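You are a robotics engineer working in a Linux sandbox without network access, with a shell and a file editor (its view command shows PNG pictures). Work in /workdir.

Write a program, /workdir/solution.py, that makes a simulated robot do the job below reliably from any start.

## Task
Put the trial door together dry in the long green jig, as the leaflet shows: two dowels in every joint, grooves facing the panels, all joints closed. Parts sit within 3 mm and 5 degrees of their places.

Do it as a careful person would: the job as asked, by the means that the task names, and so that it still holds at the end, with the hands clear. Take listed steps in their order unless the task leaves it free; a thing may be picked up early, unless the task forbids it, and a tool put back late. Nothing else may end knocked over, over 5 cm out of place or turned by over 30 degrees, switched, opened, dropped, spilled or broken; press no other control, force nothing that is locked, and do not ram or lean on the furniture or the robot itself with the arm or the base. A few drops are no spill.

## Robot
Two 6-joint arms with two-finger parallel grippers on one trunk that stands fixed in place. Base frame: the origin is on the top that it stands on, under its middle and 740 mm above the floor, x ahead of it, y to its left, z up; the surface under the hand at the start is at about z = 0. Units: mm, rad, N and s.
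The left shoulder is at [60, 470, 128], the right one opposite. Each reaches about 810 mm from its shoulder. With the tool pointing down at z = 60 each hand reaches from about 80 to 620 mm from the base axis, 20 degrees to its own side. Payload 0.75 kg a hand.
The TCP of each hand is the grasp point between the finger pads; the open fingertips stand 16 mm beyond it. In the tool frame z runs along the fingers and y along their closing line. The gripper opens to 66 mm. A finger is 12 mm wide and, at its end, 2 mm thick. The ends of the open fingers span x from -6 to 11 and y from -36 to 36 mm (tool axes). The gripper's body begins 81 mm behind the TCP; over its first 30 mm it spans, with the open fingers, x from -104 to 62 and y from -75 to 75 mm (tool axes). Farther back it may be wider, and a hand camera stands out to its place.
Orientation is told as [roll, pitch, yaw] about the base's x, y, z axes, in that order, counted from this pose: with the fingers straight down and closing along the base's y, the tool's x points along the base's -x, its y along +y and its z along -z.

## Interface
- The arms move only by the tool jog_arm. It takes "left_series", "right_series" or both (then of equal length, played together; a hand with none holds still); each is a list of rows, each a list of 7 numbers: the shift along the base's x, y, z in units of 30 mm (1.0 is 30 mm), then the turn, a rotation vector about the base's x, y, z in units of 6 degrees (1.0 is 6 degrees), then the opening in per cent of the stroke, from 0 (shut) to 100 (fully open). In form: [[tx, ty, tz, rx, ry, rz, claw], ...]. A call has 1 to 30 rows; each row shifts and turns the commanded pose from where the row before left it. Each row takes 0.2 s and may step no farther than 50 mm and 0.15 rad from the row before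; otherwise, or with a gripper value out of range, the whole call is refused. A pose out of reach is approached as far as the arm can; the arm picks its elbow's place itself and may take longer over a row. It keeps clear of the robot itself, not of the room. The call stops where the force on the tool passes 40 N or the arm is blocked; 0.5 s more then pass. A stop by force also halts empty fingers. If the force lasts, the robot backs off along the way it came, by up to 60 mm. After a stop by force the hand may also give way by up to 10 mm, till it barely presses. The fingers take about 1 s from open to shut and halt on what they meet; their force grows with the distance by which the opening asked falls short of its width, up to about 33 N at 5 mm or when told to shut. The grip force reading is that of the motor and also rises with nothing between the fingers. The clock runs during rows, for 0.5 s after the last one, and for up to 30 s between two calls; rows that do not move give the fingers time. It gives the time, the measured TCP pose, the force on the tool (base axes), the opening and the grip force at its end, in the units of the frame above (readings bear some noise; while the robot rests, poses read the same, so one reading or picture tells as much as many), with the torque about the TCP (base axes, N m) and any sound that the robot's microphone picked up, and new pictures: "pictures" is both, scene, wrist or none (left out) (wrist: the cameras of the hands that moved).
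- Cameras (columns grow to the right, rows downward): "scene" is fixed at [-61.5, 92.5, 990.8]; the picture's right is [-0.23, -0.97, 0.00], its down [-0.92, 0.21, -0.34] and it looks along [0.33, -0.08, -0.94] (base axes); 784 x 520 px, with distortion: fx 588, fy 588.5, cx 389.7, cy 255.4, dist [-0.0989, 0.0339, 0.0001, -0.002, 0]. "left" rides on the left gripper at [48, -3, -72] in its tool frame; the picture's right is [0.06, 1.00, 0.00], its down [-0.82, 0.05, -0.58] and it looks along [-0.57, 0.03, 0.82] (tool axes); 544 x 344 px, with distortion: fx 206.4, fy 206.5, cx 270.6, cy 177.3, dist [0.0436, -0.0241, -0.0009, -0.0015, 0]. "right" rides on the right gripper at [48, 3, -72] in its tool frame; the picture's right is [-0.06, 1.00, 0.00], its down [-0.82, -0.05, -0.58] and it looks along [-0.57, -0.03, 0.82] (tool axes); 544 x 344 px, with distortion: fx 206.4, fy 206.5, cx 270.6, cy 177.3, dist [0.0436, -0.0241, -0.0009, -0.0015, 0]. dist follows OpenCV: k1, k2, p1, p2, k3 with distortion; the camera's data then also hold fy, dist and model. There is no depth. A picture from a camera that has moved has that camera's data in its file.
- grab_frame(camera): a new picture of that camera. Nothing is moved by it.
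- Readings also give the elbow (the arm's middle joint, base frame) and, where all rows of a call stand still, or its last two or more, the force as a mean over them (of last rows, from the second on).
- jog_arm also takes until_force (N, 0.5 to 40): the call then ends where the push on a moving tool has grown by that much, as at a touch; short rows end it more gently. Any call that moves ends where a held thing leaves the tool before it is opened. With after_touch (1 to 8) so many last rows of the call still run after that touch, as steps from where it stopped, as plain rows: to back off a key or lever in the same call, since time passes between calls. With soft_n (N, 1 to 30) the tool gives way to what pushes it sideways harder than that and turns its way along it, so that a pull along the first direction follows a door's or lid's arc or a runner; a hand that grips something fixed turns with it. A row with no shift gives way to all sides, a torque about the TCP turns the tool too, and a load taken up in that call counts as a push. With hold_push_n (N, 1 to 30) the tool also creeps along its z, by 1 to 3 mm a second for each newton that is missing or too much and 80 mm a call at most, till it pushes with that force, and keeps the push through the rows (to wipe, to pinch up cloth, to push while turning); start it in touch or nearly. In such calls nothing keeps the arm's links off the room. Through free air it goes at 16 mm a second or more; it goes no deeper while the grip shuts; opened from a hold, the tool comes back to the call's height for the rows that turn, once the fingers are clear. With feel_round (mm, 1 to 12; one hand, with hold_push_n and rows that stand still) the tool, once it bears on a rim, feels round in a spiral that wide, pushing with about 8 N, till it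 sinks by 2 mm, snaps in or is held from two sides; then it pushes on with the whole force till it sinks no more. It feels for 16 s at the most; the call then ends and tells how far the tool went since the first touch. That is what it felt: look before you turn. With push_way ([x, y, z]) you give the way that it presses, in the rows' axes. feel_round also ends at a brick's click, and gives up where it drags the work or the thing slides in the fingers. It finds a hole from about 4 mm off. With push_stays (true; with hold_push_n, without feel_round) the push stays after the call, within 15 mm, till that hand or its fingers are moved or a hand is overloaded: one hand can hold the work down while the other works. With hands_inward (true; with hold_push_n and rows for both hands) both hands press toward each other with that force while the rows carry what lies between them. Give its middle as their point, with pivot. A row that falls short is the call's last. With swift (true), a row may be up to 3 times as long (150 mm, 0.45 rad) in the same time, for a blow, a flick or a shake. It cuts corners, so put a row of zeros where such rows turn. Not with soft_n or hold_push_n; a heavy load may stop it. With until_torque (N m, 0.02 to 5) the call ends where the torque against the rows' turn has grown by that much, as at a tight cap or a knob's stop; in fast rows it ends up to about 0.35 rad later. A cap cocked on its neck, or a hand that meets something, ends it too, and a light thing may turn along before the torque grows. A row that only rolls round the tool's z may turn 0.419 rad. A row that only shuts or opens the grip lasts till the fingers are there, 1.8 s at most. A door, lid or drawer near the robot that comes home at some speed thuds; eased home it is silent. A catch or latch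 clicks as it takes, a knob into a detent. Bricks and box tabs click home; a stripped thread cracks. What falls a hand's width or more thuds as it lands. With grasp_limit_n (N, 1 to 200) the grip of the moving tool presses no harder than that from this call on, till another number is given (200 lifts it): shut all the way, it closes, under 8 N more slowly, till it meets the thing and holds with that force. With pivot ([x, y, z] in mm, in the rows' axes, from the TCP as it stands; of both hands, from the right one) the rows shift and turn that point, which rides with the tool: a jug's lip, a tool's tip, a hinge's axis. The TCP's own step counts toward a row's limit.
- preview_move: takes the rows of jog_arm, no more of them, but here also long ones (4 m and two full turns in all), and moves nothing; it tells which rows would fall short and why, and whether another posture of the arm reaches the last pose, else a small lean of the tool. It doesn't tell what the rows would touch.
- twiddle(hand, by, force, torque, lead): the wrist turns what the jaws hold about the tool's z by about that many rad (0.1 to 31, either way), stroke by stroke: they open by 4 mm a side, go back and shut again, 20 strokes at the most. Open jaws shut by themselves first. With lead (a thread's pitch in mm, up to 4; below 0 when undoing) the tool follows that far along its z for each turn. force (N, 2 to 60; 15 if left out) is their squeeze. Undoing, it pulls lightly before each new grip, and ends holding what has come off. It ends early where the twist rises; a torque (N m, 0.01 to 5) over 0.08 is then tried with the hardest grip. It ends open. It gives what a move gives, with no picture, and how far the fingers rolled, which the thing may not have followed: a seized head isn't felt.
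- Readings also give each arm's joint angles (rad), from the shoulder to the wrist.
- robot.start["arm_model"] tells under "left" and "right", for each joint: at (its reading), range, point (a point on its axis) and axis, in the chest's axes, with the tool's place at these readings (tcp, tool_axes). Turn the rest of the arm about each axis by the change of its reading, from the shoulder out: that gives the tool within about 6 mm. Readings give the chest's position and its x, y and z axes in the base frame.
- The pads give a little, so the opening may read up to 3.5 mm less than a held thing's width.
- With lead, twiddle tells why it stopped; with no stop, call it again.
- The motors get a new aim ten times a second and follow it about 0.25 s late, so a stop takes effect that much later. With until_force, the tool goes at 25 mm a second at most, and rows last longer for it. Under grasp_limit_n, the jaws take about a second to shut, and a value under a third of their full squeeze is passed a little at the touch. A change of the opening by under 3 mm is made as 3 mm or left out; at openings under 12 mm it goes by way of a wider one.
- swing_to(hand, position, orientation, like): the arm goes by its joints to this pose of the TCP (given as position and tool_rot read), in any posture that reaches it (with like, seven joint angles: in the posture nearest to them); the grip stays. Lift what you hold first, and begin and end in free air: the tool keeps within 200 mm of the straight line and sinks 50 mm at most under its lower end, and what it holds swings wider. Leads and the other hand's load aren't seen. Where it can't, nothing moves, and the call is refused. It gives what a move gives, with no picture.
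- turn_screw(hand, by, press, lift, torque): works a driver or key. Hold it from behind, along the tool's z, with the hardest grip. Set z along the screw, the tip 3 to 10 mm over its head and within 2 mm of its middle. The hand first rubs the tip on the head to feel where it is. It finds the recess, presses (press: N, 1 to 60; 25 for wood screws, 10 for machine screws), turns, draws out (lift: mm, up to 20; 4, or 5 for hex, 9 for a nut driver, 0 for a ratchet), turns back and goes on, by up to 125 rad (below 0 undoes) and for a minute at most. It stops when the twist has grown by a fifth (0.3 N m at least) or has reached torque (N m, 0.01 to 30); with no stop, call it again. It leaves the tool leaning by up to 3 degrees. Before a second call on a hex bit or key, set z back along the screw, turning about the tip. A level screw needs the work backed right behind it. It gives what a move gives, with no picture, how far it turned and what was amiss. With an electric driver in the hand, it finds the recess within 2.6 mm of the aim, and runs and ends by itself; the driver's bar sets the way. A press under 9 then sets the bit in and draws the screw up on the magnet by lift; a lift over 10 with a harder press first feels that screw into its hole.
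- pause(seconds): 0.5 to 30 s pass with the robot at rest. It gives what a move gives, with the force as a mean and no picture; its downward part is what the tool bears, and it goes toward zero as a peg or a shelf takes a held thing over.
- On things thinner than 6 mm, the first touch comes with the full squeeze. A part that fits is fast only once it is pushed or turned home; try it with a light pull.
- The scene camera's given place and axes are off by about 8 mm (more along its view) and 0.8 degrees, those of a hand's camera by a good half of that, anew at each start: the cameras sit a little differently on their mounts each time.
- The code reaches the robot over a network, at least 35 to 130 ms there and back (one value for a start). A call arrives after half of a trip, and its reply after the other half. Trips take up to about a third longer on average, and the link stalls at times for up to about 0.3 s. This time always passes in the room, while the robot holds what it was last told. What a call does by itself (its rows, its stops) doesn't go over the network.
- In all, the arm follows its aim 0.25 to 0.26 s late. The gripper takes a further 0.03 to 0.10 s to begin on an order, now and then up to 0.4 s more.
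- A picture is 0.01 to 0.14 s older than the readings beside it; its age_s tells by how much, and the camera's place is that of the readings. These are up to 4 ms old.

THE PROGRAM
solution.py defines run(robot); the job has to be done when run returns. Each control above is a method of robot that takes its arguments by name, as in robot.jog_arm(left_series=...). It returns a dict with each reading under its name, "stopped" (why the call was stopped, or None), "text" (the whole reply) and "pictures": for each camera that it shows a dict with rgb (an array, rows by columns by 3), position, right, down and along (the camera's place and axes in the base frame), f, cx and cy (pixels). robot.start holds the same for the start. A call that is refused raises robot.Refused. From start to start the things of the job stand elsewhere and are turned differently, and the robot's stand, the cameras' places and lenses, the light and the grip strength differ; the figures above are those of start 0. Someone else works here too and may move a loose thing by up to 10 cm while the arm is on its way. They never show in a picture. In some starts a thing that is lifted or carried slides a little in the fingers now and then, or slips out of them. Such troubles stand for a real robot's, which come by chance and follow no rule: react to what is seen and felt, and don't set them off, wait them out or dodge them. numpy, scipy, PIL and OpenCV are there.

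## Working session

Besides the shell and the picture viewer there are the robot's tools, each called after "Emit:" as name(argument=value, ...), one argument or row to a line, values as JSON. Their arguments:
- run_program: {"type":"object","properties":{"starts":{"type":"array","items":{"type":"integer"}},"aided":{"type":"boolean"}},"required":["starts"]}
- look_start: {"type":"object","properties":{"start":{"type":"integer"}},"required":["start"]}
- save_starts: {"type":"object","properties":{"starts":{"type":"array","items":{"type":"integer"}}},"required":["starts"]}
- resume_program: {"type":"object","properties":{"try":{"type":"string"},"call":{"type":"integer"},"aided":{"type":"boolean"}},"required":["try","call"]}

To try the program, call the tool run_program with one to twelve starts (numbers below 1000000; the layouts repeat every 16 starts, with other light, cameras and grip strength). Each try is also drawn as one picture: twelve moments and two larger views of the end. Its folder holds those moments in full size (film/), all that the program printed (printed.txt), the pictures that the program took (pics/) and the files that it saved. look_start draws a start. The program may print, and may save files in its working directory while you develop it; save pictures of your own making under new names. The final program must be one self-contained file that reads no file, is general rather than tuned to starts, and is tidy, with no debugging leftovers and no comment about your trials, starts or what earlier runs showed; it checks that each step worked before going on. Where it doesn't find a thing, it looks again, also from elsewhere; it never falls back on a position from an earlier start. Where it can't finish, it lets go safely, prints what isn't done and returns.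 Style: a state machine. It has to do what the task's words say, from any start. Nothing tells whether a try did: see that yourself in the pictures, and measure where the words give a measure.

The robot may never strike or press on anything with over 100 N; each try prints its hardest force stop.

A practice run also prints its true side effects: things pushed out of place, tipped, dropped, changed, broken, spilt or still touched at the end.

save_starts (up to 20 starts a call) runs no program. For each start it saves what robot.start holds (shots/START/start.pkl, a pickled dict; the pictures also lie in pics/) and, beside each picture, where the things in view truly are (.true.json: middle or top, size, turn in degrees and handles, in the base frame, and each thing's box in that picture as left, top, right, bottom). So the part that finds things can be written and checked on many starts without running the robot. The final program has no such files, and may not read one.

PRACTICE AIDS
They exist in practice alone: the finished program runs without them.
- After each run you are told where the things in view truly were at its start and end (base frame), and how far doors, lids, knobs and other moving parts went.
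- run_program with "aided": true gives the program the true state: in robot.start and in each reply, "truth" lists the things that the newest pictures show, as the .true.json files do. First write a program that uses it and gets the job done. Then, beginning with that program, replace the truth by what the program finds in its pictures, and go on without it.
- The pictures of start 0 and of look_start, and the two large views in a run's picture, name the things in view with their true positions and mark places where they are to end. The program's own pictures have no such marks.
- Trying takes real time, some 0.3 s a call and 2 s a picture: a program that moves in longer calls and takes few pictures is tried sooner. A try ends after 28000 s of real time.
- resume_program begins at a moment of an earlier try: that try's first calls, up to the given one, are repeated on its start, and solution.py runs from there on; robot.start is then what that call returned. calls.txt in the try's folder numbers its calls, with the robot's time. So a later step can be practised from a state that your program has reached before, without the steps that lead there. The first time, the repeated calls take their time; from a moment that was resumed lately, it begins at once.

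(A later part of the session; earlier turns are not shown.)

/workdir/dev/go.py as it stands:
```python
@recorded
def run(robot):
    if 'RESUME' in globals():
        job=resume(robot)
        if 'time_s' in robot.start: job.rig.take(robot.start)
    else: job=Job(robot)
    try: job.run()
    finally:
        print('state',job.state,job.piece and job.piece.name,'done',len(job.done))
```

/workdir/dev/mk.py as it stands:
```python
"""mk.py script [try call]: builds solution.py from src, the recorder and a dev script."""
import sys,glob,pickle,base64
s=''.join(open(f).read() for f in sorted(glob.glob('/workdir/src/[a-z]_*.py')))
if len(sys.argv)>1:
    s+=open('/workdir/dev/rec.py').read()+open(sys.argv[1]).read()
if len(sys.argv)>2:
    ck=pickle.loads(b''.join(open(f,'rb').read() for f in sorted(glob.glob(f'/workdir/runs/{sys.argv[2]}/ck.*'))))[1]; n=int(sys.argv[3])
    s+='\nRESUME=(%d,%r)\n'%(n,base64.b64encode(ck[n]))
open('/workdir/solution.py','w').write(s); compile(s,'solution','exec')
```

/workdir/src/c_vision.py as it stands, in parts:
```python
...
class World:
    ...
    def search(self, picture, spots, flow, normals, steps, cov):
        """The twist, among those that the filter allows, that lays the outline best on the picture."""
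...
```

View /workdir/pics/b.png

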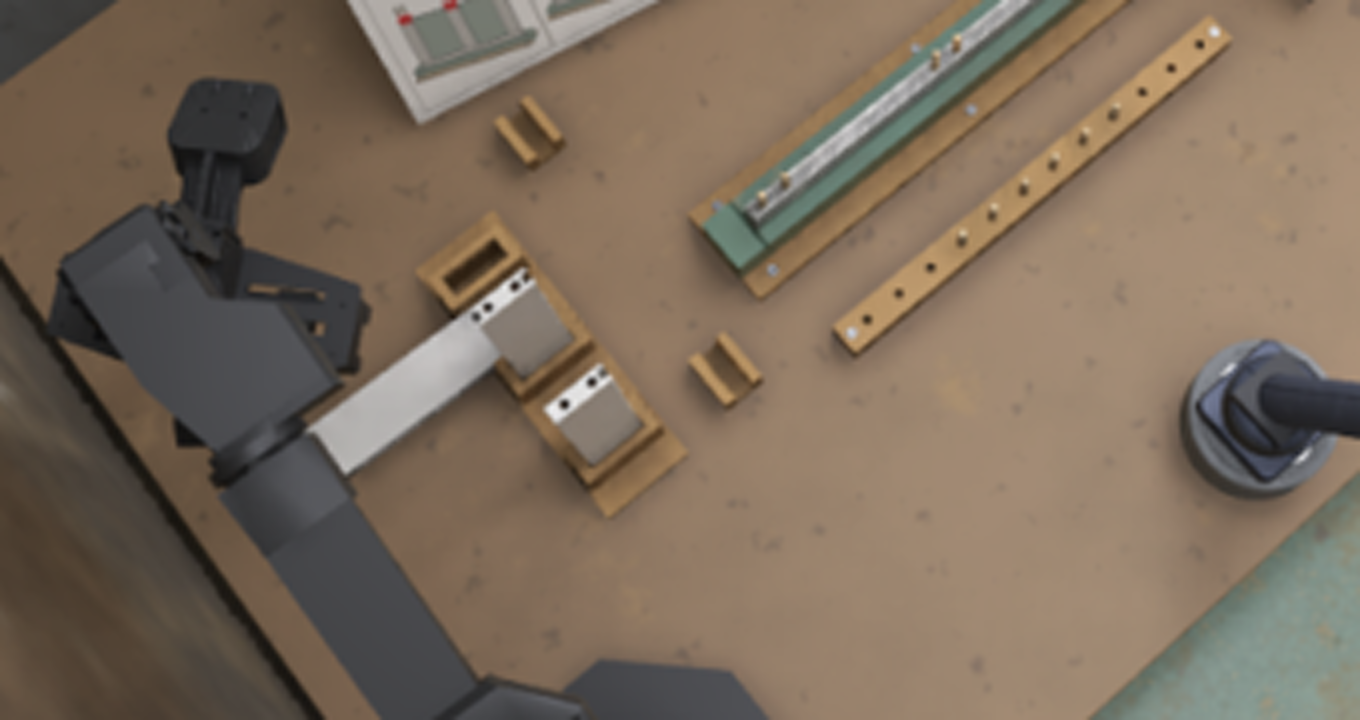

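```bash
cd /workdir && cat dev/entry2.py | head -40; python3 - <<'E'
import glob,re,collections
st=collections.defaultdict(list)
for f in sorted(glob.glob('runs/0[56][0-9]_start*/log.txt')):
    if f[5:8] not in ('059','066','069','053'): continue
    cur=None;n=0
    for l in open(f):
        m=re.search(r'CHECKPOINT (\w+) (.*) t=',l)
        if not m: continue
        if m[1]=='choose':
            if cur and n: st[cur].append((n,f[5:-8]))
            n=0;cur=None
        if m[1]=='lower': n+=1;cur=m[2]
for k,v in st.items():
    print(k,sorted(collections.Counter(n for n,_ in v).items()),[x for x in v if x[0]>4])
E
```

```text
import sys,re,glob
n=lambda s:[float(x) for x in re.findall(r'-?\d+\.?\d*',s)]
for d in sorted(glob.glob(f'/workdir/runs/{sys.argv[1]}_*')):
    out=[];on=False
    for l in open(d+'/log.txt'):
        m=re.search(r'CHECKPOINT (\w+) (.*) t=',l)
        if m:
            on=sys.argv[2] in m[2]
            if on and m[1]=='lower': out.append('');k=0
            continue
        if not on: continue
        g=re.findall(r'\[([^\]]*)\]',l)
        if '   lower ' in l: v=n(g[1]); out[-1]+=('(%+.1f %+.1f) '%(v[0],v[1]) if not out[-1] else '')+'%.1f '%v[2]
        if '   press ' in l and k<4: k+=1; out[-1]+='p%.0f '%n(g[2])[2]
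    print(d[-2:],'| '.join(out[:6]))
bottom rail [(1, 48)] []
dowel under the left stile [(1, 94)] []
dowel under the muntin [(1, 94)] []
dowel under the right stile [(1, 94)] []
right stile [(1, 37), (2, 9)] []
right panel [(1, 43), (2, 2), (3, 1)] []
muntin [(1, 39), (2, 5), (4, 1)] []
left panel [(1, 42), (2, 1), (3, 1), (4, 1)] []
left stile [(1, 43), (2, 2), (3, 1)] []
dowel in the left stile [(1, 90)] []
dowel in the muntin [(1, 89), (2, 1)] []
dowel in the right stile [(1, 86)] []
top rail [(1, 39), (2, 2), (3, 1)] []
```

```bash
cd /workdir && python3 dev/mk.py dev/go.py
```

```text
(no output)
```

Emit:
run_program(
  starts=[115,121,122,123,124,125,126,127,128,129,130,131],
)

```text
start 115: the program ran to its end; ended at 2438 s after 972 calls; force stops 0; side effects: none; picture: runs/071_start115/film.png
truly, at the start (base frame, mm): 
truly, at the end (base frame, mm): white door stile middle [320.0, 0.0, 33.0], turned -90.0 degrees; white door stile middle [321.0, 0.0, 255.0], turned -90.0 degrees; white end rail middle [320.0, 152.0, 144.0], turned -90.0 degrees; white middle rail middle [320.0, 0.0, 144.0], turned 89.0 degrees; white end rail middle [320.0, -152.0, 144.0], turned 90.0 degrees; green door panel middle [321.0, 77.0, 144.0], turned 90.0 degrees; green door panel middle [320.0, -77.0, 144.0], turned 90.0 degrees; bored rail middle [355.0, -534.0, 26.0], turned -90.0 degrees; bored rail middle [296.0, -531.0, 26.0], turned -90.0 degrees; bored rail middle [414.0, -529.0, 26.0], turned -89.0 degrees; bored rail middle [237.0, -534.0, 26.0], turned -90.0 degrees; bored rail middle [473.0, -535.0, 26.0], turned -89.0 degrees; blue-taped backing block middle [492.0, -770.0, 21.0], turned 90.0 degrees; leaflet middle [649.0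, -770.0, 133.0], turned -90.0 degrees
The door is together.
state None top rail done 19

start 121: the program ran to its end; ended at 2524 s after 1022 calls; force stops 0; side effects: none; picture: runs/071_start121/film.png
truly, at the start (base frame, mm): 
truly, at the end (base frame, mm): white door stile middle [320.0, 1.0, 33.0], turned -90.0 degrees; white door stile middle [320.0, 2.0, 255.0], turned -90.0 degrees; white end rail middle [321.0, 154.0, 144.0], turned -90.0 degrees; white middle rail middle [320.0, 2.0, 144.0], turned 90.0 degrees; white end rail middle [320.0, -151.0, 144.0], turned 90.0 degrees; green door panel middle [320.0, 78.0, 144.0], turned 90.0 degrees; green door panel middle [320.0, -74.0, 144.0], turned 90.0 degrees; bored rail middle [355.0, -534.0, 26.0], turned -90.0 degrees; bored rail middle [296.0, -531.0, 26.0], turned -90.0 degrees; bored rail middle [414.0, -529.0, 26.0], turned -89.0 degrees; bored rail middle [237.0, -534.0, 26.0], turned -90.0 degrees; bored rail middle [473.0, -535.0, 26.0], turned -89.0 degrees; blue-taped backing block middle [492.0, -770.0, 21.0], turned 90.0 degrees; leaflet middle [649.0, -770.0, 133.0], turned -90.0 degrees
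The door is together.
state None top rail done 19

start 122: the program ran to its end; ended at 2374 s after 964 calls; force stops 0; side effects: none; picture: runs/071_start122/film.png
truly, at the start (base frame, mm): 
truly, at the end (base frame, mm): white door stile middle [320.0, 0.0, 33.0], turned -90.0 degrees; white door stile middle [320.0, 1.0, 255.0], turned -90.0 degrees; white end rail middle [321.0, 153.0, 144.0], turned -90.0 degrees; white middle rail middle [320.0, 1.0, 144.0], turned 90.0 degrees; white end rail middle [320.0, -151.0, 144.0], turned 91.0 degrees; green door panel middle [320.0, 77.0, 144.0], turned 90.0 degrees; green door panel middle [320.0, -75.0, 144.0], turned 90.0 degrees; bored rail middle [355.0, -534.0, 26.0], turned -90.0 degrees; bored rail middle [296.0, -531.0, 26.0], turned -90.0 degrees; bored rail middle [414.0, -529.0, 26.0], turned -89.0 degrees; bored rail middle [237.0, -534.0, 26.0], turned -90.0 degrees; bored rail middle [473.0, -535.0, 26.0], turned -89.0 degrees; blue-taped backing block middle [492.0, -770.0, 21.0], turned 90.0 degrees; leaflet middle [649.0, -770.0, 133.0], turned -90.0 degrees
The door is together.
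state None top rail done 19

start 123: the program ran to its end; ended at 2429 s after 966 calls; force stops 0; side effects: none; picture: runs/071_start123/film.png
truly, at the start (base frame, mm): 
truly, at the end (base frame, mm): white door stile middle [320.0, 50.0, 33.0], turned -90.0 degrees; white door stile middle [320.0, 51.0, 255.0], turned -90.0 degrees; white end rail middle [320.0, 203.0, 144.0], turned -90.0 degrees; white middle rail middle [320.0, 51.0, 144.0], turned 90.0 degrees; white end rail middle [321.0, -101.0, 144.0], turned 91.0 degrees; green door panel middle [320.0, 127.0, 144.0], turned 90.0 degrees; green door panel middle [320.0, -25.0, 144.0], turned -90.0 degrees; bored rail middle [355.0, -484.0, 26.0], turned -90.0 degrees; bored rail middle [296.0, -481.0, 26.0], turned -90.0 degrees; bored rail middle [414.0, -479.0, 26.0], turned -89.0 degrees; bored rail middle [237.0, -484.0, 26.0], turned -90.0 degrees; bored rail middle [473.0, -485.0, 26.0], turned -89.0 degrees; blue-taped backing block middle [492.0, -720.0, 21.0], turned 90.0 degrees; leaflet middle [649.0, -720.0, 133.0], turned -90.0 degrees
The door is together.
state None top rail done 19

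start 124: the program ran to its end; ended at 2363 s after 962 calls; force stops 0; side effects: none; picture: runs/071_start124/film.png
truly, at the start (base frame, mm): 
truly, at the end (base frame, mm): white door stile middle [320.0, 51.0, 33.0], turned -90.0 degrees; white door stile middle [320.0, 52.0, 255.0], turned -90.0 degrees; white end rail middle [320.0, 204.0, 144.0], turned -89.0 degrees; white middle rail middle [320.0, 52.0, 144.0], turned 90.0 degrees; white end rail middle [320.0, -100.0, 144.0], turned 90.0 degrees; green door panel middle [321.0, 128.0, 144.0], turned 90.0 degrees; green door panel middle [320.0, -24.0, 144.0], turned -90.0 degrees; bored rail middle [355.0, -484.0, 26.0], turned -90.0 degrees; bored rail middle [296.0, -481.0, 26.0], turned -90.0 degrees; bored rail middle [414.0, -479.0, 26.0], turned -89.0 degrees; bored rail middle [237.0, -484.0, 26.0], turned -90.0 degrees; bored rail middle [473.0, -485.0, 26.0], turned -89.0 degrees; blue-taped backing block middle [492.0, -720.0, 21.0], turned 90.0 degrees; leaflet middle [649.0, -720.0, 133.0], turned -90.0 degrees
The door is together.
state None top rail done 19

start 125: the program ran to its end; ended at 2782 s after 1189 calls; force stops 0; side effects: none; picture: runs/071_start125/film.png
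truly, at the start (base frame, mm): 
truly, at the end (base frame, mm): white door stile middle [320.0, 0.0, 33.0], turned -90.0 degrees; white door stile middle [320.0, 0.0, 255.0], turned -90.0 degrees; white end rail middle [321.0, 152.0, 144.0], turned -90.0 degrees; white middle rail middle [320.0, 0.0, 144.0], turned 90.0 degrees; white end rail middle [320.0, -152.0, 144.0], turned 90.0 degrees; green door panel middle [320.0, 76.0, 144.0], turned 90.0 degrees; green door panel middle [320.0, -76.0, 144.0], turned 90.0 degrees; bored rail middle [355.0, -534.0, 26.0], turned -90.0 degrees; bored rail middle [296.0, -531.0, 26.0], turned -90.0 degrees; bored rail middle [414.0, -529.0, 26.0], turned -89.0 degrees; bored rail middle [237.0, -534.0, 26.0], turned -90.0 degrees; bored rail middle [473.0, -535.0, 26.0], turned -89.0 degrees; blue-taped backing block middle [492.0, -770.0, 21.0], turned 90.0 degrees; leaflet middle [649.0, -770.0, 133.0], turned -90.0 degrees
The door is together.
state None top rail done 19

start 126: the program ran to its end; ended at 2521 s after 998 calls; force stops 0; side effects: none; picture: runs/071_start126/film.png
truly, at the start (base frame, mm): 
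truly, at the end (base frame, mm): white door stile middle [320.0, 50.0, 33.0], turned 90.0 degrees; white door stile middle [321.0, 51.0, 255.0], turned -90.0 degrees; white end rail middle [321.0, 203.0, 144.0], turned -90.0 degrees; white middle rail middle [320.0, 51.0, 144.0], turned 90.0 degrees; white end rail middle [320.0, -101.0, 144.0], turned 90.0 degrees; green door panel middle [321.0, 127.0, 144.0], turned 90.0 degrees; green door panel middle [320.0, -25.0, 144.0], turned -90.0 degrees; bored rail middle [355.0, -484.0, 26.0], turned -90.0 degrees; bored rail middle [296.0, -481.0, 26.0], turned -90.0 degrees; bored rail middle [414.0, -479.0, 26.0], turned -89.0 degrees; bored rail middle [237.0, -484.0, 26.0], turned -90.0 degrees; bored rail middle [473.0, -485.0, 26.0], turned -89.0 degrees; blue-taped backing block middle [492.0, -720.0, 21.0], turned 90.0 degrees; leaflet middle [649.0, -720.0, 133.0], turned -90.0 degrees
The door is together.
state None top rail done 19

start 127: the program ran to its end; ended at 2496 s after 1042 calls; force stops 0; side effects: none; picture: runs/071_start127/film.png
truly, at the start (base frame, mm): 
truly, at the end (base frame, mm): white door stile middle [320.0, 0.0, 33.0], turned -90.0 degrees; white door stile middle [321.0, 0.0, 255.0], turned -90.0 degrees; white end rail middle [320.0, 152.0, 144.0], turned -90.0 degrees; white middle rail middle [320.0, 0.0, 144.0], turned 90.0 degrees; white end rail middle [320.0, -152.0, 144.0], turned 90.0 degrees; green door panel middle [320.0, 75.0, 144.0], turned 90.0 degrees; green door panel middle [320.0, -77.0, 144.0], turned 90.0 degrees; bored rail middle [355.0, -534.0, 26.0], turned -90.0 degrees; bored rail middle [296.0, -531.0, 26.0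], turned -90.0 degrees; bored rail middle [414.0, -529.0, 26.0], turned -89.0 degrees; bored rail middle [237.0, -534.0, 26.0], turned -90.0 degrees; bored rail middle [473.0, -535.0, 26.0], turned -89.0 degrees; blue-taped backing block middle [492.0, -770.0, 21.0], turned 90.0 degrees; leaflet middle [649.0, -770.0, 133.0], turned -90.0 degrees
The door is together.
state None top rail done 19

start 128: the program ran to its end; ended at 2383 s after 978 calls; force stops 0; side effects: none; picture: runs/071_start128/film.png
truly, at the start (base frame, mm): 
truly, at the end (base frame, mm): white door stile middle [320.0, 0.0, 33.0], turned -90.0 degrees; white door stile middle [320.0, 1.0, 255.0], turned -90.0 degrees; white end rail middle [320.0, 152.0, 144.0], turned -90.0 degrees; white middle rail middle [320.0, 0.0, 144.0], turned 89.0 degrees; white end rail middle [320.0, -152.0, 144.0], turned 91.0 degrees; green door panel middle [320.0, 76.0, 144.0], turned 90.0 degrees; green door panel middle [320.0, -76.0, 144.0], turned 90.0 degrees; bored rail middle [355.0, -534.0, 26.0], turned -90.0 degrees; bored rail middle [296.0, -531.0, 26.0], turned -90.0 degrees; bored rail middle [414.0, -529.0, 26.0], turned -89.0 degrees; bored rail middle [237.0, -534.0, 26.0], turned -90.0 degrees; bored rail middle [473.0, -535.0, 26.0], turned -89.0 degrees; blue-taped backing block middle [492.0, -770.0, 21.0], turned 90.0 degrees; leaflet middle [649.0, -770.0, 133.0], turned -90.0 degrees
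The door is together.
state None top rail done 19

start 129: the program ran to its end; ended at 2711 s after 1077 calls; force stops 0; side effects: none; picture: runs/071_start129/film.png
truly, at the start (base frame, mm): 
truly, at the end (base frame, mm): white door stile middle [320.0, 51.0, 33.0], turned 90.0 degrees; white door stile middle [321.0, 52.0, 255.0], turned -90.0 degrees; white end rail middle [320.0, 203.0, 144.0], turned -90.0 degrees; white middle rail middle [321.0, 51.0, 144.0], turned 90.0 degrees; white end rail middle [321.0, -101.0, 144.0], turned 91.0 degrees; green door panel middle [321.0, 128.0, 144.0], turned 90.0 degrees; green door panel middle [321.0, -25.0, 144.0], turned -90.0 degrees; bored rail middle [355.0, -484.0, 26.0], turned -90.0 degrees; bored rail middle [296.0, -481.0, 26.0], turned -90.0 degrees; bored rail middle [414.0, -479.0, 26.0], turned -89.0 degrees; bored rail middle [237.0, -484.0, 26.0], turned -90.0 degrees; bored rail middle [473.0, -485.0, 26.0], turned -89.0 degrees; blue-taped backing block middle [492.0, -720.0, 21.0], turned 90.0 degrees; leaflet middle [649.0, -720.0, 133.0], turned -90.0 degrees
The door is together.
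state None top rail done 19

start 130: the program ran to its end; ended at 2501 s after 1027 calls; force stops 0; side effects: none; picture: runs/071_start130/film.png
truly, at the start (base frame, mm): 
truly, at the end (base frame, mm): white door stile middle [320.0, 1.0, 33.0], turned -90.0 degrees; white door stile middle [320.0, 2.0, 255.0], turned -90.0 degrees; white end rail middle [320.0, 153.0, 144.0], turned -90.0 degrees; white middle rail middle [320.0, 2.0, 144.0], turned 90.0 degrees; white end rail middle [319.0, -150.0, 144.0], turned 90.0 degrees; green door panel middle [320.0, 77.0, 144.0], turned 90.0 degrees; green door panel middle [320.0, -75.0, 144.0], turned 90.0 degrees; bored rail middle [355.0, -534.0, 26.0], turned -90.0 degrees; bored rail middle [296.0, -531.0, 26.0], turned -90.0 degrees; bored rail middle [414.0, -529.0, 26.0], turned -89.0 degrees; bored rail middle [237.0, -534.0, 26.0], turned -90.0 degrees; bored rail middle [473.0, -535.0, 26.0], turned -89.0 degrees; blue-taped backing block middle [492.0, -770.0, 21.0], turned 90.0 degrees; leaflet middle [649.0, -770.0, 133.0], turned -90.0 degrees
The door is together.
state None top rail done 19

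start 131: the program ran to its end; ended at 2437 s after 960 calls; force stops 0; side effects: none; picture: runs/071_start131/film.png
truly, at the start (base frame, mm): 
truly, at the end (base frame, mm): white door stile middle [320.0, 0.0, 33.0], turned -90.0 degrees; white door stile middle [320.0, 0.0, 255.0], turned -90.0 degrees; white end rail middle [320.0, 152.0, 144.0], turned -90.0 degrees; white middle rail middle [320.0, 0.0, 144.0], turned 90.0 degrees; white end rail middle [320.0, -152.0, 144.0], turned 90.0 degrees; green door panel middle [320.0, 75.0, 144.0], turned 90.0 degrees; green door panel middle [320.0, -76.0, 144.0], turned 90.0 degrees; bored rail middle [355.0, -534.0, 26.0], turned -90.0 degrees; bored rail middle [296.0, -531.0, 26.0], turned -90.0 degrees; bored rail middle [414.0, -529.0, 26.0], turned -89.0 degrees; bored rail middle [237.0, -534.0, 26.0], turned -90.0 degrees; bored rail middle [473.0, -535.0, 26.0], turned -89.0 degrees; blue-taped backing block middle [492.0, -770.0, 21.0], turned 90.0 degrees; leaflet middle [649.0, -770.0, 133.0], turned -90.0 degrees
The door is together.
state None top rail done 19
```

```bash
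cd /workdir; diff <(cat runs/070_start115/calls.txt) <(cat runs/071_start115/calls.txt) | head -8; for d in runs/071_*; do echo "$d: $(grep TROUBLE $d/log.txt | sed 's/TROUBLE //' | tr '\n' ';' | cut -c1-900)"; done; python3 dev/entry2.py 071 'right stile' | cut -c1-250 | head -0; dev/lr 071_start115 300 360 200
```

```text
1,610c1,972
< 1 2.0 s swing_to
< 2 3.2 s jog_arm
< 3 5.6 s swing_to
< 4 5.7 s grab_frame
< 5 5.8 s grab_frame
< 6 5.9 s grab_frame
< 7 18.0 s jog_arm
runs/071_start115: [412] check the part is not seen in its place;
runs/071_start121: [299] reach the part is not where it was;[336] lower the part does not enter;
runs/071_start122: 
runs/071_start123: 
runs/071_start124: 
runs/071_start125: [634] lower the part does not enter;[1015] lower the part does not enter;[1039] lower the part does not enter;[1058] lower the part does not enter;[1078] lower the part does not enter;[1090] lower the part does not enter;[1105] lower the part does not enter;[1119] lower the part does not enter;
runs/071_start126: [559] lower the part does not enter;[580] lower the part does not enter;
runs/071_start127: [315] reach the part is not where it was;[445] check the part is not home;[513] lower the part does not enter;[585] zip the panel does not find the groove;[604] slide the part cannot be brought into line;
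runs/071_start128: [448] lower the part does not enter;
runs/071_start129: [44] hoist a move was cut short;[541] lower the part does not enter;
runs/071_start130: [826] lower the part does not enter;
runs/071_start131: [891] lower the part does not enter;
[300] left at [-0.74 0.93 1.63] 0.0
[302] ## check dowel under the right stile t=731
[302] RESULT dowel under the right stile [0. 0. 0. 0. 0. 0.] 0.8 0.0
[302] ## choose dowel under the right stile t=731
[302] grip left 28 0 48 38.1 40
[302] grip left 28 0 51 38.1 47
[302] ## reach right stile t=731
[306] look [0.75 0.69]
[306] look part 0.58
[306] ## grasp right stile t=750
[308] width 10.9 32.8
[308] ## hoist right stile t=755
[311] look [0.68 0.63]
[311] look load 0.14
[311] held 55 [-0. -0.27 -0.16 0.08 0. -0. ]
[311] ## carry right stile t=759
[314] watch right 180 45 48 12
[318] look [0.9 0.84 0.8 0.44 0.78]
[318] look load 0.88
[318] held [-0.4 -0.45 -0. -0.02 0.16 -0.26]
[318] ## poise right stile t=776
[319] nudge [-0.02 -0.17 0.16 0.51 0.22 -0.03]
[321] look [0.89 0.82 0.75 0.27 0.56]
[321] look load 0.91
[321] align [ 0.55 0.41 -0.05 0.55 0.23 0.01]
[321] ## lower right stile t=779
[322] lower [ 0.61 0.48 17.52 0.69 0.32 0.01] [-2.47 4.51 0.36]
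[323] lower () [ 0.36 -0.23 16.91 0.59 0.45 -0.08] [-1.2 3.53 6.31]
[323] ## push right stile t=784
[324] pushed [-0.99 2.88 13.06 0.46 0.07 -0.28] [-0.8 1.65 13.06] [-1.17 3.1 6.3 ]
[325] pushed [-0.86 1.69 11.83 0.25 0.1 -0.01] [-0.59 1.04 11.83] [-0.53 1.34 8.08]
[326] pushed [ 0.01 0.97 11.03 0.09 0.08 0.21] [ 0.24 0.75 11.03] [-1.31 2.08 9.84]
[329] look [0.9 0.82 0.7 0.11 0.67]
[329] look load 0.9
[329] seen [ 0.85 -0.15 11.68 -0.56 0.03 0.11]
[330] nudge [ 0.63 1.2 0.32 -0.62 0.06 0.07]
[331] nudge [ 0.57 0.28 0.12 -1. 0.12 0.06]
[331] ## release right stile t=808
[333] ## check right stile t=812
[335] look [0.9 0.82 0.75 0.33 0.5 0.91]
[335] look door 0.91
[335] RESULT right stile [ 0.71 0.74 12.12 -0.29 0.17 -0.1 ] 0.91 0.6
[335] ## press right stile t=812
[338] watch left 180 45 72 12
[342] look [0.7 0.78 0.85 0. 0. 0.77]
[342] look door 0.77
[345] touch right 3.0 5.9 [-0.29 0.38 0.72]
[346] press 10 [0. 1.6] r [-1.41 1.26 11.83] [-4. -4. 9.]
[347] press 14 [0. 1.6] r [-1.62 1.48 11.45] [-5. -4. 11.]
[348] press 18 [0. 1.6] r [-1.9 0.67 8.3 ] [-5. -5. 14.]
[349] press 21 [0. 1.6] r [-0.87 1.71 3.43] [-1. 0. 16.]
[350] press 21 [0. 1.6] r [1.08 0.04 0.33] [-1. -2. 26.]
[351] press 21 [0. 1.6] r [1.22 0.43 0.28] [ 0. -1. 25.]
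[353] left at [0.27 0.21 0.94] 5.9
[355] ## check right stile t=890
[357] look [0.75 0.78 0.82 0. 0. 0.72]
[357] look door 0.72
[357] RESULT right stile [-0.68 -4.32 0.21 1.35 -0.2 0.26] 0.72 -0.9
[357] ## press right stile t=890
[360] touch right 3.0 5.9 [ 0.05 -0.51 0.8 ]
```

```bash
cd /workdir && dev/lr 071_start115 360 470 170
```

```text
[360] touch right 3.0 5.9 [ 0.05 -0.51 0.8 ]
[361] press 10 [0. 1.6] r [-0.37 -1.29 0.3 ] [-2. -1. 13.]
[362] press 14 [0. 1.6] r [-1.3 -0.52 0.16] [-5. -6. 13.]
[363] press 18 [0. 1.6] r [-2.03 -0.27 0.18] [-3. -4. 16.]
[365] left at [ 0.22 -0.03 0.55] 5.9
[367] ## check right stile t=921
[369] look [0.8 0.8 0. 0. 0. 0.77]
[369] look door 0.77
[369] RESULT right stile [-0.23 -1.74 -0.04 0.54 -0.06 0.08] 0.77 -0.5
[369] ## choose right stile t=921
[369] grip right 28 0 6 35.3 37
[369] grip right 28 0 9 35.1 43
[369] grip right 28 0 12 34.7 49
[369] grip right 28 0 15 32.9 53
[369] ## reach right panel t=921
[373] look [0.44 0. ]
[373] look part 0.94
[373] ## grasp right panel t=939
[375] width 4.3 33.5
[375] ## hoist right panel t=943
[378] look [0.46 0. ]
[378] look load 0.87
[378] held 55 [ 0.39 0.75 1.98 0.09 -0.17 -0.11]
[378] ## carry right panel t=947
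[380] watch left 180 45 72 12
[384] look [0.89 0.81 0.8 0.58 0. 0.55]
[384] look load 0.86
[384] held [ 0.83 0.54 2.07 -0.35 -0.3 -0.16]
[384] ## slide right panel t=968
[385] nudge [-0.8 -1. -1.83 -0.53 0.48 -0.29]
[386] nudge [ 1.13 -0.7 0.19 -0.28 0.03 0.03]
[387] nudge [-0.05 0.54 0.08 -0.29 -0.04 0.3 ]
[389] look [0.87 0.82 0.78 0.58 0. 0.6 ]
[389] look load 0.74
[389] align [-0.97 0.83 0. -0.31 0.24 0.32]
[392] slid blind [-0.84 -3.71 38.48 -3.39 0.01 -0.09] [ 8.19 11.5 4.83]
[394] wider 42.0 5 0.72
[394] look [0.81 0.82 0.82 0.7 0. 0.72]
[394] wider 118.0 5 0.86
[394] look load 0.86
[394] slid [-0.6 -1.41 37.3 -3.56 -0.04 -0.07] aside -1.5 7.8
[394] ## zip right panel t=991
[395] slid blind [-1.99 -4.58 38.36 -1.34 0.05 0.23] [ 0.44 1.46 -2.77]
[397] wider 42.0 5 0.68
[397] look [0.87 0.83 0.82 0.91 0. 0.68]
[397] look load 0.85
[397] slid [-2.15 -4.21 38.25 -1.22 0.09 0.33] aside -4.2 -1.0
[398] ## poise right panel t=1006
[400] wider 42.0 5 0.86
[400] look [0.82 0.81 0.36 0.59 0. 0.86]
[400] look load 0.78
[400] align [-0.28 0. 1.68 0. 0.19 -0.03]
[400] ## lower right panel t=1006
[401] lower [ 0.3 1.19 3.45 -0.76 0.17 -0.09] [-5.32 -6.94 -1.15]
[402] lower () [ 0.21 1.23 1.27 -0.95 0.36 -0.1 ] [-5.19 -7.71 2.33]
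[402] ## push right panel t=1012
[403] pushed [-0.55 1.78 0.59 0.16 0.04 0.02] [-0.46 2.31 0.57] [ 1.8 2.43 10.5 ]
[404] pushed [-0.88 2.25 0.61 0.32 0.04 0.11] [-0.78 2.34 0.58] [ 3.65 5.48 11.63]
[405] pushed [-2.07 2.05 0.33 0.35 0.19 0.1 ] [-1.54 2.04 0.3 ] [ 1.74 3.26 10.38]
[408] look [0.79 0.83 0. 0.67 0. 0.79]
[408] look load 0.79
[408] seen [-2.22 1.57 0.71 0.23 0.11 0.2 ]
[408] ## release right panel t=1032
[410] ## check right panel t=1037
[412] wider 118.0 25 0.75
[412] look [0.71 0.82 0.96 0.64 0. 0.87 0.75]
[412] look door 0.75
[412] RESULT right panel [-8.61 3.42 -5.73 -0.49 -1.98 1.48] 0.75 -8.8
[412] TROUBLE check the part is not seen in its place
[412] ## regrip right panel t=1037
[413] watch left 180 45 72 12
[416] look [0.72 0.82 0.07 0. 0. 0.88 0.72]
[416] look door 0.72
[420] width 4.3 33.1
[420] ## lift right panel t=1052
[424] look [0.77 0.83 0. 0. 0. 0.8 ]
[424] wider 118.0 5 0.81
[424] look load 0.81
[424] ## poise right panel t=1055
[425] nudge [-0.88 0.01 0.63 0.01 0.39 -0.15]
[427] look [0.74 0.82 0. 0. 0. 0.86]
[427] look load 0.82
[427] align [-0.95 0.01 0.71 0.01 0.38 -0.12]
[427] ## lower right panel t=1058
[428] lower [-1.08 -1.01 2.28 -1. 0.53 -0.23] [-1.23 -1.48 -0.79]
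[429] lower () [-0.94 -1.2 0.52 -1.17 0.6 -0.18] [ 0.44 -0.47 6.43]
[429] ## push right panel t=1063
[430] pushed [ 0.24 0.49 -0.99 0.16 -0.02 0.03] [ 0.16 1. -0.99] [ 3.86 5.34 12.39]
[431] pushed [-0.8 0.7 -0.88 0.28 -0.14 0.11] [-1.25 0.83 -0.88] [ 5.95 8.01 18.06]
[434] look [0.7 0.83 0. 0. 0. 0.93]
[434] wider 118.0 5 0.84
[434] look load 0.84
[434] seen [-1.03 0.15 -0.48 0.14 -0.1 0.03]
[434] ## release right panel t=1077
[436] ## check right panel t=1082
[438] wider 118.0 5 0.84
[438] look [0.72 0.82 0. 0. 0. 0.88 0.84]
[438] look door 0.84
[438] RESULT right panel [-0.88 0.74 -0.56 -0.12 -0.26 0.36] 0.84 -1.0
[438] ## choose right panel t=1082
[438] grip left 28 0 12 17.1 56
[438] grip left 28 0 15 17.4 61
[438] grip left 28 0 18 17.5 65
[438] ## reach muntin t=1082
[443] look [0. 0.]
[443] look part 0.97
[443] ## grasp muntin t=1101
[445] width 10.9 32.6
[445] ## hoist muntin t=1105
[448] look [0. 0.]
[448] look load 0.95
[448] held 55 [-0.89 0.24 0.63 0.16 0.32 0.1 ]
[448] ## carry muntin t=1109
[451] watch right 180 57 72 12
[455] look [0.82 0.77 0.83 0.58 0.48 0.89]
[455] look load 0.75
[455] held [-0.82 -0.06 0.58 0.11 0.29 -0.04]
[455] ## slide muntin t=1136
[456] nudge [ 1.35 -0.15 -1.01 -0.4 -0.07 -0.3 ]
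[457] nudge [-0.02 0.25 0.39 -0.27 0.17 0.2 ]
[459] look [0.78 0.76 0.78 0.31 0.74 0.85]
[459] look load 0.74
[459] align [-0.14 -0.45 0.34 -0.27 0.17 0.12]
[462] slid blind [ 2.14 -3.04 29.66 -3.43 -0.15 0.23] [-3.62 8.11 -2.67]
[464] wider 118.0 25 0.85
[464] look [0.78 0.71 0.79 0.43 0.48 0.85]
[464] look load 0.83
[464] slid [ 2. -2.44 29.56 -3.17 -0.14 0.16] aside -2.5 5.8
[464] ## poise muntin t=1156
[465] nudge [ 0.61 -0.02 0.73 -0.35 -0.2 0.1 ]
[466] nudge [ 0.39 0.06 0.79 -0.35 -0.08 0.41]
[468] wider 118.0 5 0.85
[468] look [0.81 0.74 0.8 0.75 0.83 0.85]
[468] look load 0.83
[468] align [ 0.52 -0.73 1.12 -0.45 -0.07 0.43]
[469] nudge [ 0. -0.37 0.22 -0.42 0.05 0.48]
```

```bash
cd /workdir && dev/lr 071_start125 985 1150 170 | grep -v nudge
```

```text
[987] look [0.84 0. ]
[987] look part 0.99
[987] ## grasp top rail t=2399
[990] width 11.6 20.6
[990] ## hoist top rail t=2406
[993] look [0.61 0.6 ]
[993] look load 0.86
[993] tops [array([0., 0., 0.]), array([0., 0., 0.]), array([0., 0., 0.])]
[993] held 160 [-0.05 0.23 -0.56 0.63 -0.07 -0.12]
[993] ## carry top rail t=2411
[996] watch left 180 45 48 12
[999] wider 118.0 25 0.97
[999] look [0.85 0.78 0.97 0. 0. 0. 0. 0. 0. 0.67 0.97 0.61 0.95 0.81 0.82 0.93 0.92 0. 0. 0. ]
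[999] look load 0.78
[999] tops [array([-1.67, -0.26, 0.02]), array([ 1.05, 0.33, -0.01]), array([ 1.2 , 0.05, -0.04])]
[999] watch left 180 57 48 34
[1002] look [0.88 0.84 0.88 0. 0. 0. 0. 0. 0. 0. 0. 0.55 0.98 0.76 0.91 0.84 0. 0. 0. 0. ]
[1002] look load 0.89
[1002] tops [array([-1.75, -0.26, 0.02]), array([ 1.01, 0.27, -0.01]), array([ 1.14, -0.03, -0.05])]
[1002] held [ 0.69 0.23 -0.39 0.39 -0.96 -0.14]
[1002] ## poise top rail t=2432
[1008] wider 42.0 25 0.64
[1008] look [0.85 0.84 0.92 0. 0. 0. 0. 0. 0. 0.33 0. 0.64 0.81 0.72 0.78 0.87 0. 0. 0. 0. ]
[1008] look load 0.84
[1008] tops [array([-1.8 , -0.27, 0.02]), array([-2.05, 0.15, -0.01]), array([ 1.21, -0.12, -0.04])]
[1008] align [ 3.26 -0.12 -0.73 0. 0.28 -0.19]
[1012] wider 42.0 25 0.33
[1012] look [0.87 0.86 0.92 0. 0. 0. 0. 0. 0. 0.33 0. 0.61 0.87 0.58 0. 0. 0. 0. 0. 0. ]
[1012] look load 0.93
[1012] tops [array([-1.83, -0.28, 0.02]), array([-2.53, 0.07, -0.01]), array([ 1.33, -0.16, -0.04])]
[1012] align [-0.21 0.15 -0.33 -0.12 0.77 0.12]
[1012] ## lower top rail t=2445
[1013] lower [-1.08 0.41 14.73 0.1 0.58 0.04] [-1.75 -3.06 2.32]
[1014] lower () [ 0.13 0.87 14.65 0.37 0.58 -0.07] [ 2.8 2.76 12.96]
[1015] lower (1.2, 1.2, 0.017453292519943295) [ 1.72 2.59 14.51 0.59 0.64 -0.2 ] [-0.29 -1.11 6.79]
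[1015] TROUBLE lower the part does not enter
[1015] ## lift top rail t=2457
[1019] look [0.86 0.85 0.92 0. 0. 0. 0. 0. 0. 0. 0. 0.82 0.89 0.74 0.62 0.6 0. 0. 0. 0. ]
[1019] look load 0.86
[1019] tops [array([-1.86, -0.28, 0.02]), array([-2.17, 0.04, -0. ]), array([ 0.49, -0.19, -0.03])]
[1019] ## poise top rail t=2459
[1029] look [0.85 0.83 0.96 0. 0. 0. 0. 0. 0. 0.44 0. 0.65 0.77 0.56 0. 0.89 0. 0. 0. 0. ]
[1029] look load 0.92
[1029] tops [array([-3.53, -0.29, -0. ]), array([-2.19, -0.06, -0. ]), array([ 0.59, -0.24, -0.01])]
[1029] align [ 0.31 1.24 -0.67 0.28 0.91 0.08]
[1036] wider 118.0 5 0.96
[1036] look [0.85 0.84 0.96 0. 0. 0. 0. 0. 0. 0.33 0. 0.67 0.96 0.62 0.6 0.92 0. 0. 0. 0. ]
[1036] look load 0.85
[1036] tops [array([-3.58, -0.29, -0. ]), array([-2.17, -0.12, -0. ]), array([ 0.48, -0.28, -0. ])]
[1036] align [ 0.32 0.01 0.98 -0.14 0.73 -0.06]
[1036] ## lower top rail t=2482
[1037] lower [-1.43 -0.43 14.79 -0.1 0.53 -0.19] [-0.84 -1.36 3.81]
[1038] lower () [-1.2 -0.09 14.86 -0.01 0.54 -0.19] [1.19 1.03 9.5 ]
[1039] lower (1.2, 1.2, 0.017453292519943295) [-0.69 1.37 14.61 0.17 0.61 -0.04] [ 0.12 -0.26 6.09]
[1039] TROUBLE lower the part does not enter
[1039] ## lift top rail t=2494
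[1043] look [0.86 0.84 0.92 0. 0. 0. 0. 0. 0. 0.33 0. 0.56 0. 0.7 0.6 0.89 0. 0. 0. 0. ]
[1043] look load 0.96
[1043] tops [array([-3.59, -0.29, -0. ]), array([-2.07, -0.14, 0. ]), array([ 0.13, -0.3 , 0.02])]
[1043] ## poise top rail t=2497
[1051] look [0.86 0.86 0.92 0. 0. 0. 0. 0. 0. 0.33 0. 0.54 0. 0.59 0.5 0.89 0. 0. 0. 0. ]
[1051] look load 0.82
[1051] tops [array([-3.68, -0.29, -0. ]), array([-1.95, -0.15, 0. ]), array([ 0.09, -0.31, 0.03])]
[1051] align [-0.43 0.49 -0. 0.25 0.71 0.1 ]
[1055] look [0.86 0.84 0.92 0. 0. 0. 0. 0. 0. 0.33 0. 0.58 0. 0.62 0.5 0.92 0. 0. 0. 0. ]
[1055] look load 0.84
[1055] tops [array([-3.72, -0.3 , -0. ]), array([-1.81, -0.16, 0. ]), array([ 0. , -0.32, 0.05])]
[1055] align [ 0.04 -0.13 -0.16 0.34 0.48 -0.14]
[1055] ## lower top rail t=2512
[1056] lower [-1.82 -0.1 14.74 0.6 0.2 -0.2 ] [-3.43 -5.54 0.44]
[1057] lower () [-1.28 0.38 14.62 0.74 0.19 -0.31] [-0.2 -1.35 7.76]
[1058] lower (1.2, 1.2, 0.017453292519943295) [ 0.35 1.96 14.35 1.1 -0.02 -0.41] [ 2.36 0.96 11.02]
[1058] TROUBLE lower the part does not enter
[1058] ## lift top rail t=2523
[1062] wider 42.0 25 0.4
[1062] look [0.77 0.85 0.88 0. 0. 0. 0. 0. 0. 0.4 0. 0.61 0.98 0.73 0.31 0.35 0. 0. 0. 0. ]
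[1062] look load 0.83
[1062] tops [array([-3.77, -0.3 , -0.01]), array([-1.73, -0.17, 0.01]), array([ 0.59, -0.32, 0.08])]
[1062] ## poise top rail t=2526
[1066] look [0.85 0.84 0.92 0. 0. 0. 0. 0. 0. 0.4 0. 0.58 0. 0.63 0. 0.22 0. 0. 0. 0. ]
[1066] look load 0.84
[1066] tops [array([-3.76, -0.3 , -0.01]), array([-1.52, -0.15, 0.01]), array([-0.69, -0.29, 0.1 ])]
[1066] align [-0.15 0.82 -0.8 0.08 0.1 0.07]
[1071] look [0.86 0.86 0.88 0. 0. 0. 0. 0. 0. 0.5 0. 0.52 0. 0.57 0. 0.3 0. 0. 0. 0. ]
[1071] look load 0.85
[1071] tops [array([-14.16, -0.34, -0.52]), array([-1.37, -0.14, 0.01]), array([-0.77, -0.3 , 0.1 ])]
[1071] align [-0.32 0.71 -0.63 0.05 0.09 0.08]
[1075] look [0.85 0.82 0.96 0. 0. 0. 0. 0. 0. 0.46 0. 0.48 0. 0.58 0. 0.8 0. 0. 0. 0. ]
[1075] look load 0.91
[1075] tops [array([-15.2 , -0.37, -0.6 ]), array([-1.27, -0.14, 0.01]), array([-0.82, -0.3 , 0.09])]
[1075] align [-0.52 0.8 -0.52 0.01 0.09 0.09]
[1075] ## lower top rail t=2541
[1076] lower [-3.28 -0.43 14.93 0.36 0.03 0.03] [-3.5 -6.1 1.2]
[1077] lower () [-2.66 -0.21 14.85 0.43 -0.05 -0.03] [ 1.13 0.66 10.33]
[1078] lower (1.2, 1.2, 0.017453292519943295) [-0.33 0.96 14.57 0.64 -0.4 -0.09] [ 2.25 1.01 10.23]
[1078] TROUBLE lower the part does not enter
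[1078] ## lift top rail t=2553
[1082] look [0.85 0.81 0.88 0. 0. 0. 0. 0. 0. 0.27 0. 0.52 0.97 0.7 0.69 0.57 0. 0. 0. 0. ]
[1082] look load 0.92
[1082] tops [array([-15.29, -0.37, -0.61]), array([-1.18, -0.13, 0.01]), array([-0.28, -0.3 , 0.1 ])]
[1082] ## poise top rail t=2555
[1087] look [0.84 0.83 0.88 0. 0. 0. 0. 0. 0. 0.25 0. 0.55 0. 0.65 0.55 0.27 0. 0. 0. 0. ]
[1087] look load 0.94
[1087] tops [array([-15.3 , -0.37, -0.61]), array([-1.24, -0.14, 0. ]), array([-1. , -0.3 , 0.12])]
[1087] align [-0.16 0.27 0. -0.13 -0.12 0.1 ]
[1087] ## lower top rail t=2562
[1088] lower [-1.72 -0.86 14.68 0.11 -0.12 0.12] [-1.11 -2.54 3.09]
[1089] lower () [-1.69 -0.64 14.68 0.11 -0.12 0.13] [-0.98 -1.98 7.96]
[1090] lower (1.2, 1.2, 0.017453292519943295) [ 0.85 0.69 14.25 0.4 -0.32 -0.14] [ 0.45 -0.86 7.7 ]
[1090] TROUBLE lower the part does not enter
[1090] ## lift top rail t=2574
[1094] look [0.87 0.84 0.92 0. 0. 0. 0. 0. 0. 0.25 0. 0.52 0.94 0.66 0.57 0.85 0. 0. 0. 0. ]
[1094] look load 0.95
[1094] tops [array([-15.31, -0.37, -0.61]), array([-1.22, -0.16, 0. ]), array([-0.07, -0.3 , 0.13])]
[1094] ## poise top rail t=2576
[1098] wider 42.0 25 0.42
[1098] wider 118.0 25 0.57
[1098] wider 42.0 5 0.72
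[1098] look [0.86 0.85 0.96 0. 0. 0. 0. 0. 0. 0.42 0. 0.54 0.57 0.72 0.6 0.92 0. 0. 0. 0. ]
[1098] look load 0.89
[1098] tops [array([-15.31, -0.37, -0.61]), array([-1.38, -0.18, -0. ]), array([-2.26, -0.32, 0.12])]
[1098] align [ 0.95 0.07 -0.12 -0.36 0.87 -0. ]
[1102] wider 42.0 25 0.42
[1102] look [0.85 0.85 0.96 0. 0. 0. 0. 0. 0. 0.42 0. 0.86 0.88 0.73 0.9 0.42 0. 0. 0. 0. ]
[1102] look load 0.86
[1102] tops [array([-15.3 , -0.37, -0.61]), array([-1.61, -0.18, -0.01]), array([-2.58, -0.31, 0.14])]
[1102] align [ 0.39 -0.04 -0. -0.35 0.96 -0.01]
[1102] ## lower top rail t=2585
[1103] lower [-1.74 0.39 14.64 -0.01 0.85 -0.18] [2.23 0.69 7.44]
[1104] lower () [-0.4 1.7 14.47 0.49 0.83 -0.35] [ 4.81 4.1 16.48]
[1105] lower (1.2, 1.2, 0.017453292519943295) [ 1.52 2.79 14.12 0.79 0.73 -0.57] [-3.03 -4.81 4.82]
[1105] TROUBLE lower the part does not enter
[1105] ## lift top rail t=2597
[1109] wider 42.0 5 0.54
[1109] wider 118.0 25 0.93
[1109] wider 42.0 5 0.73
[1109] look [0.84 0.84 0.96 0. 0. 0. 0. 0. 0. 0.54 0. 0.62 0.93 0.73 0.62 0.67 0. 0. 0. 0. ]
[1109] look load 0.92
[1109] tops [array([-0.78, -0.35, 0.09]), array([-1.68, -0.21, -0.01]), array([ 1.63, -0.24, 0.16])]
[1109] ## poise top rail t=2599
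[1116] wider 118.0 5 0.94
[1116] wider 42.0 5 0.63
[1116] look [0.86 0.83 0. 0. 0. 0. 0. 0. 0. 0. 0. 0.57 0.94 0.63 0.6 0.75 0. 0. 0. 0. ]
[1116] look load 0.83
[1116] tops [array([-0.82, -0.35, 0.09]), array([-1.71, -0.21, -0.01]), array([-0.05, -0.23, 0.16])]
[1116] align [ 0.31 -0.01 -0. 0.1 0.3 -0.01]
[1116] ## lower top rail t=2609
[1117] lower [-1.12 0.17 14.45 0.33 0.25 -0.04] [-2.46 -3.56 2.37]
[1118] lower () [-0.56 0.26 14.37 0.51 0.27 -0. ] [-0.01 -0.64 8.45]
[1119] lower (1.2, 1.2, 0.017453292519943295) [ 0.65 1.28 13.67 0.66 0.32 -0.07] [-0.4 -0.97 5.9 ]
[1119] TROUBLE lower the part does not enter
[1119] ## lift top rail t=2621
[1123] wider 118.0 5 0.95
[1123] look [0.85 0.84 0. 0. 0. 0. 0. 0. 0. 0. 0. 0.52 0.95 0.72 0.54 0.86 0. 0. 0. 0. ]
[1123] look load 0.86
[1123] tops [array([-0.87, -0.35, 0.09]), array([-1.63, -0.22, -0.01]), array([-0.08, -0.21, 0.17])]
[1123] ## poise top rail t=2623
[1126] look [0.86 0.83 0. 0. 0. 0. 0. 0. 0. 0. 0. 0.52 0. 0.63 0.6 0.55 0. 0. 0. 0. ]
[1126] look load 0.86
[1126] tops [array([-0.91, -0.35, 0.09]), array([-1.46, -0.23, -0.02]), array([ 0.07, -0.22, 0.17])]
[1126] align [-0.05 -0.19 -0.16 -0.31 0.62 0.01]
[1126] ## lower top rail t=2627
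[1127] lower [-0.28 -1.78 13.96 -0.2 0.53 0.06] [-4.52 -6.91 -1.2 ]
[1128] lower () [-0.16 -1.73 13.95 -0.2 0.53 0.01] [-0.46 -1.93 7.63]
[1129] lower (1.2, 1.2, 0.017453292519943295) [ 0.69 -0.65 10.63 -0.32 0.9 -0.08] [ 0.17 -1.07 4.7 ]
[1129] ## push top rail t=2638
[1130] pushed [ 0.88 0.44 8.79 0.19 -0.03 -0.18] [0.86 0.39 8.79] [ 2.18 1.62 12.11]
[1131] pushed [-0.96 0.36 8.64 0.08 0.04 0.02] [-0.95 0.34 8.64] [ 0.12 -0.68 9.36]
[1134] look [0.83 0.81 0. 0. 0. 0. 0. 0. 0. 0. 0. 0.67 0. 0.56 0. 0. 0. 0. 0. 0. ]
[1134] look load 0.82
[1134] tops [array([-0.9 , -0.35, 0.09]), array([-1.85, -0.24, -0.03]), array([-0.63, -0.22, 0.18])]
[1134] seen [-1.85 0.47 9.9 0.51 0.13 0.11]
[1134] ## release top rail t=2652
[1136] ## check top rail t=2657
[1136] watch right 180 45 72 12
[1138] watch left 180 45 48 12
[1141] wider 118.0 5 0.83
[1141] look [0.83 0.64 0.86 0. 0. 0. 0. 0. 0. 0.72 0.69 0.81 0.83 0.75 0. 0. 0. 0. 0.89 0.92 0.72]
[1141] look door 0.72
[1141] RESULT top rail [ 0.79 -0.32 8.86 -0. 0.25 -0.07] 0.72 -1.0
[1141] ## press top rail t=2668
[1145] look [0.82 0.86 0.47 0. 0. 0. 0. 0. 0. 0.92 0. 0. 0. 0.81 0. 0.93 0. 0. 0. 0.93]
```

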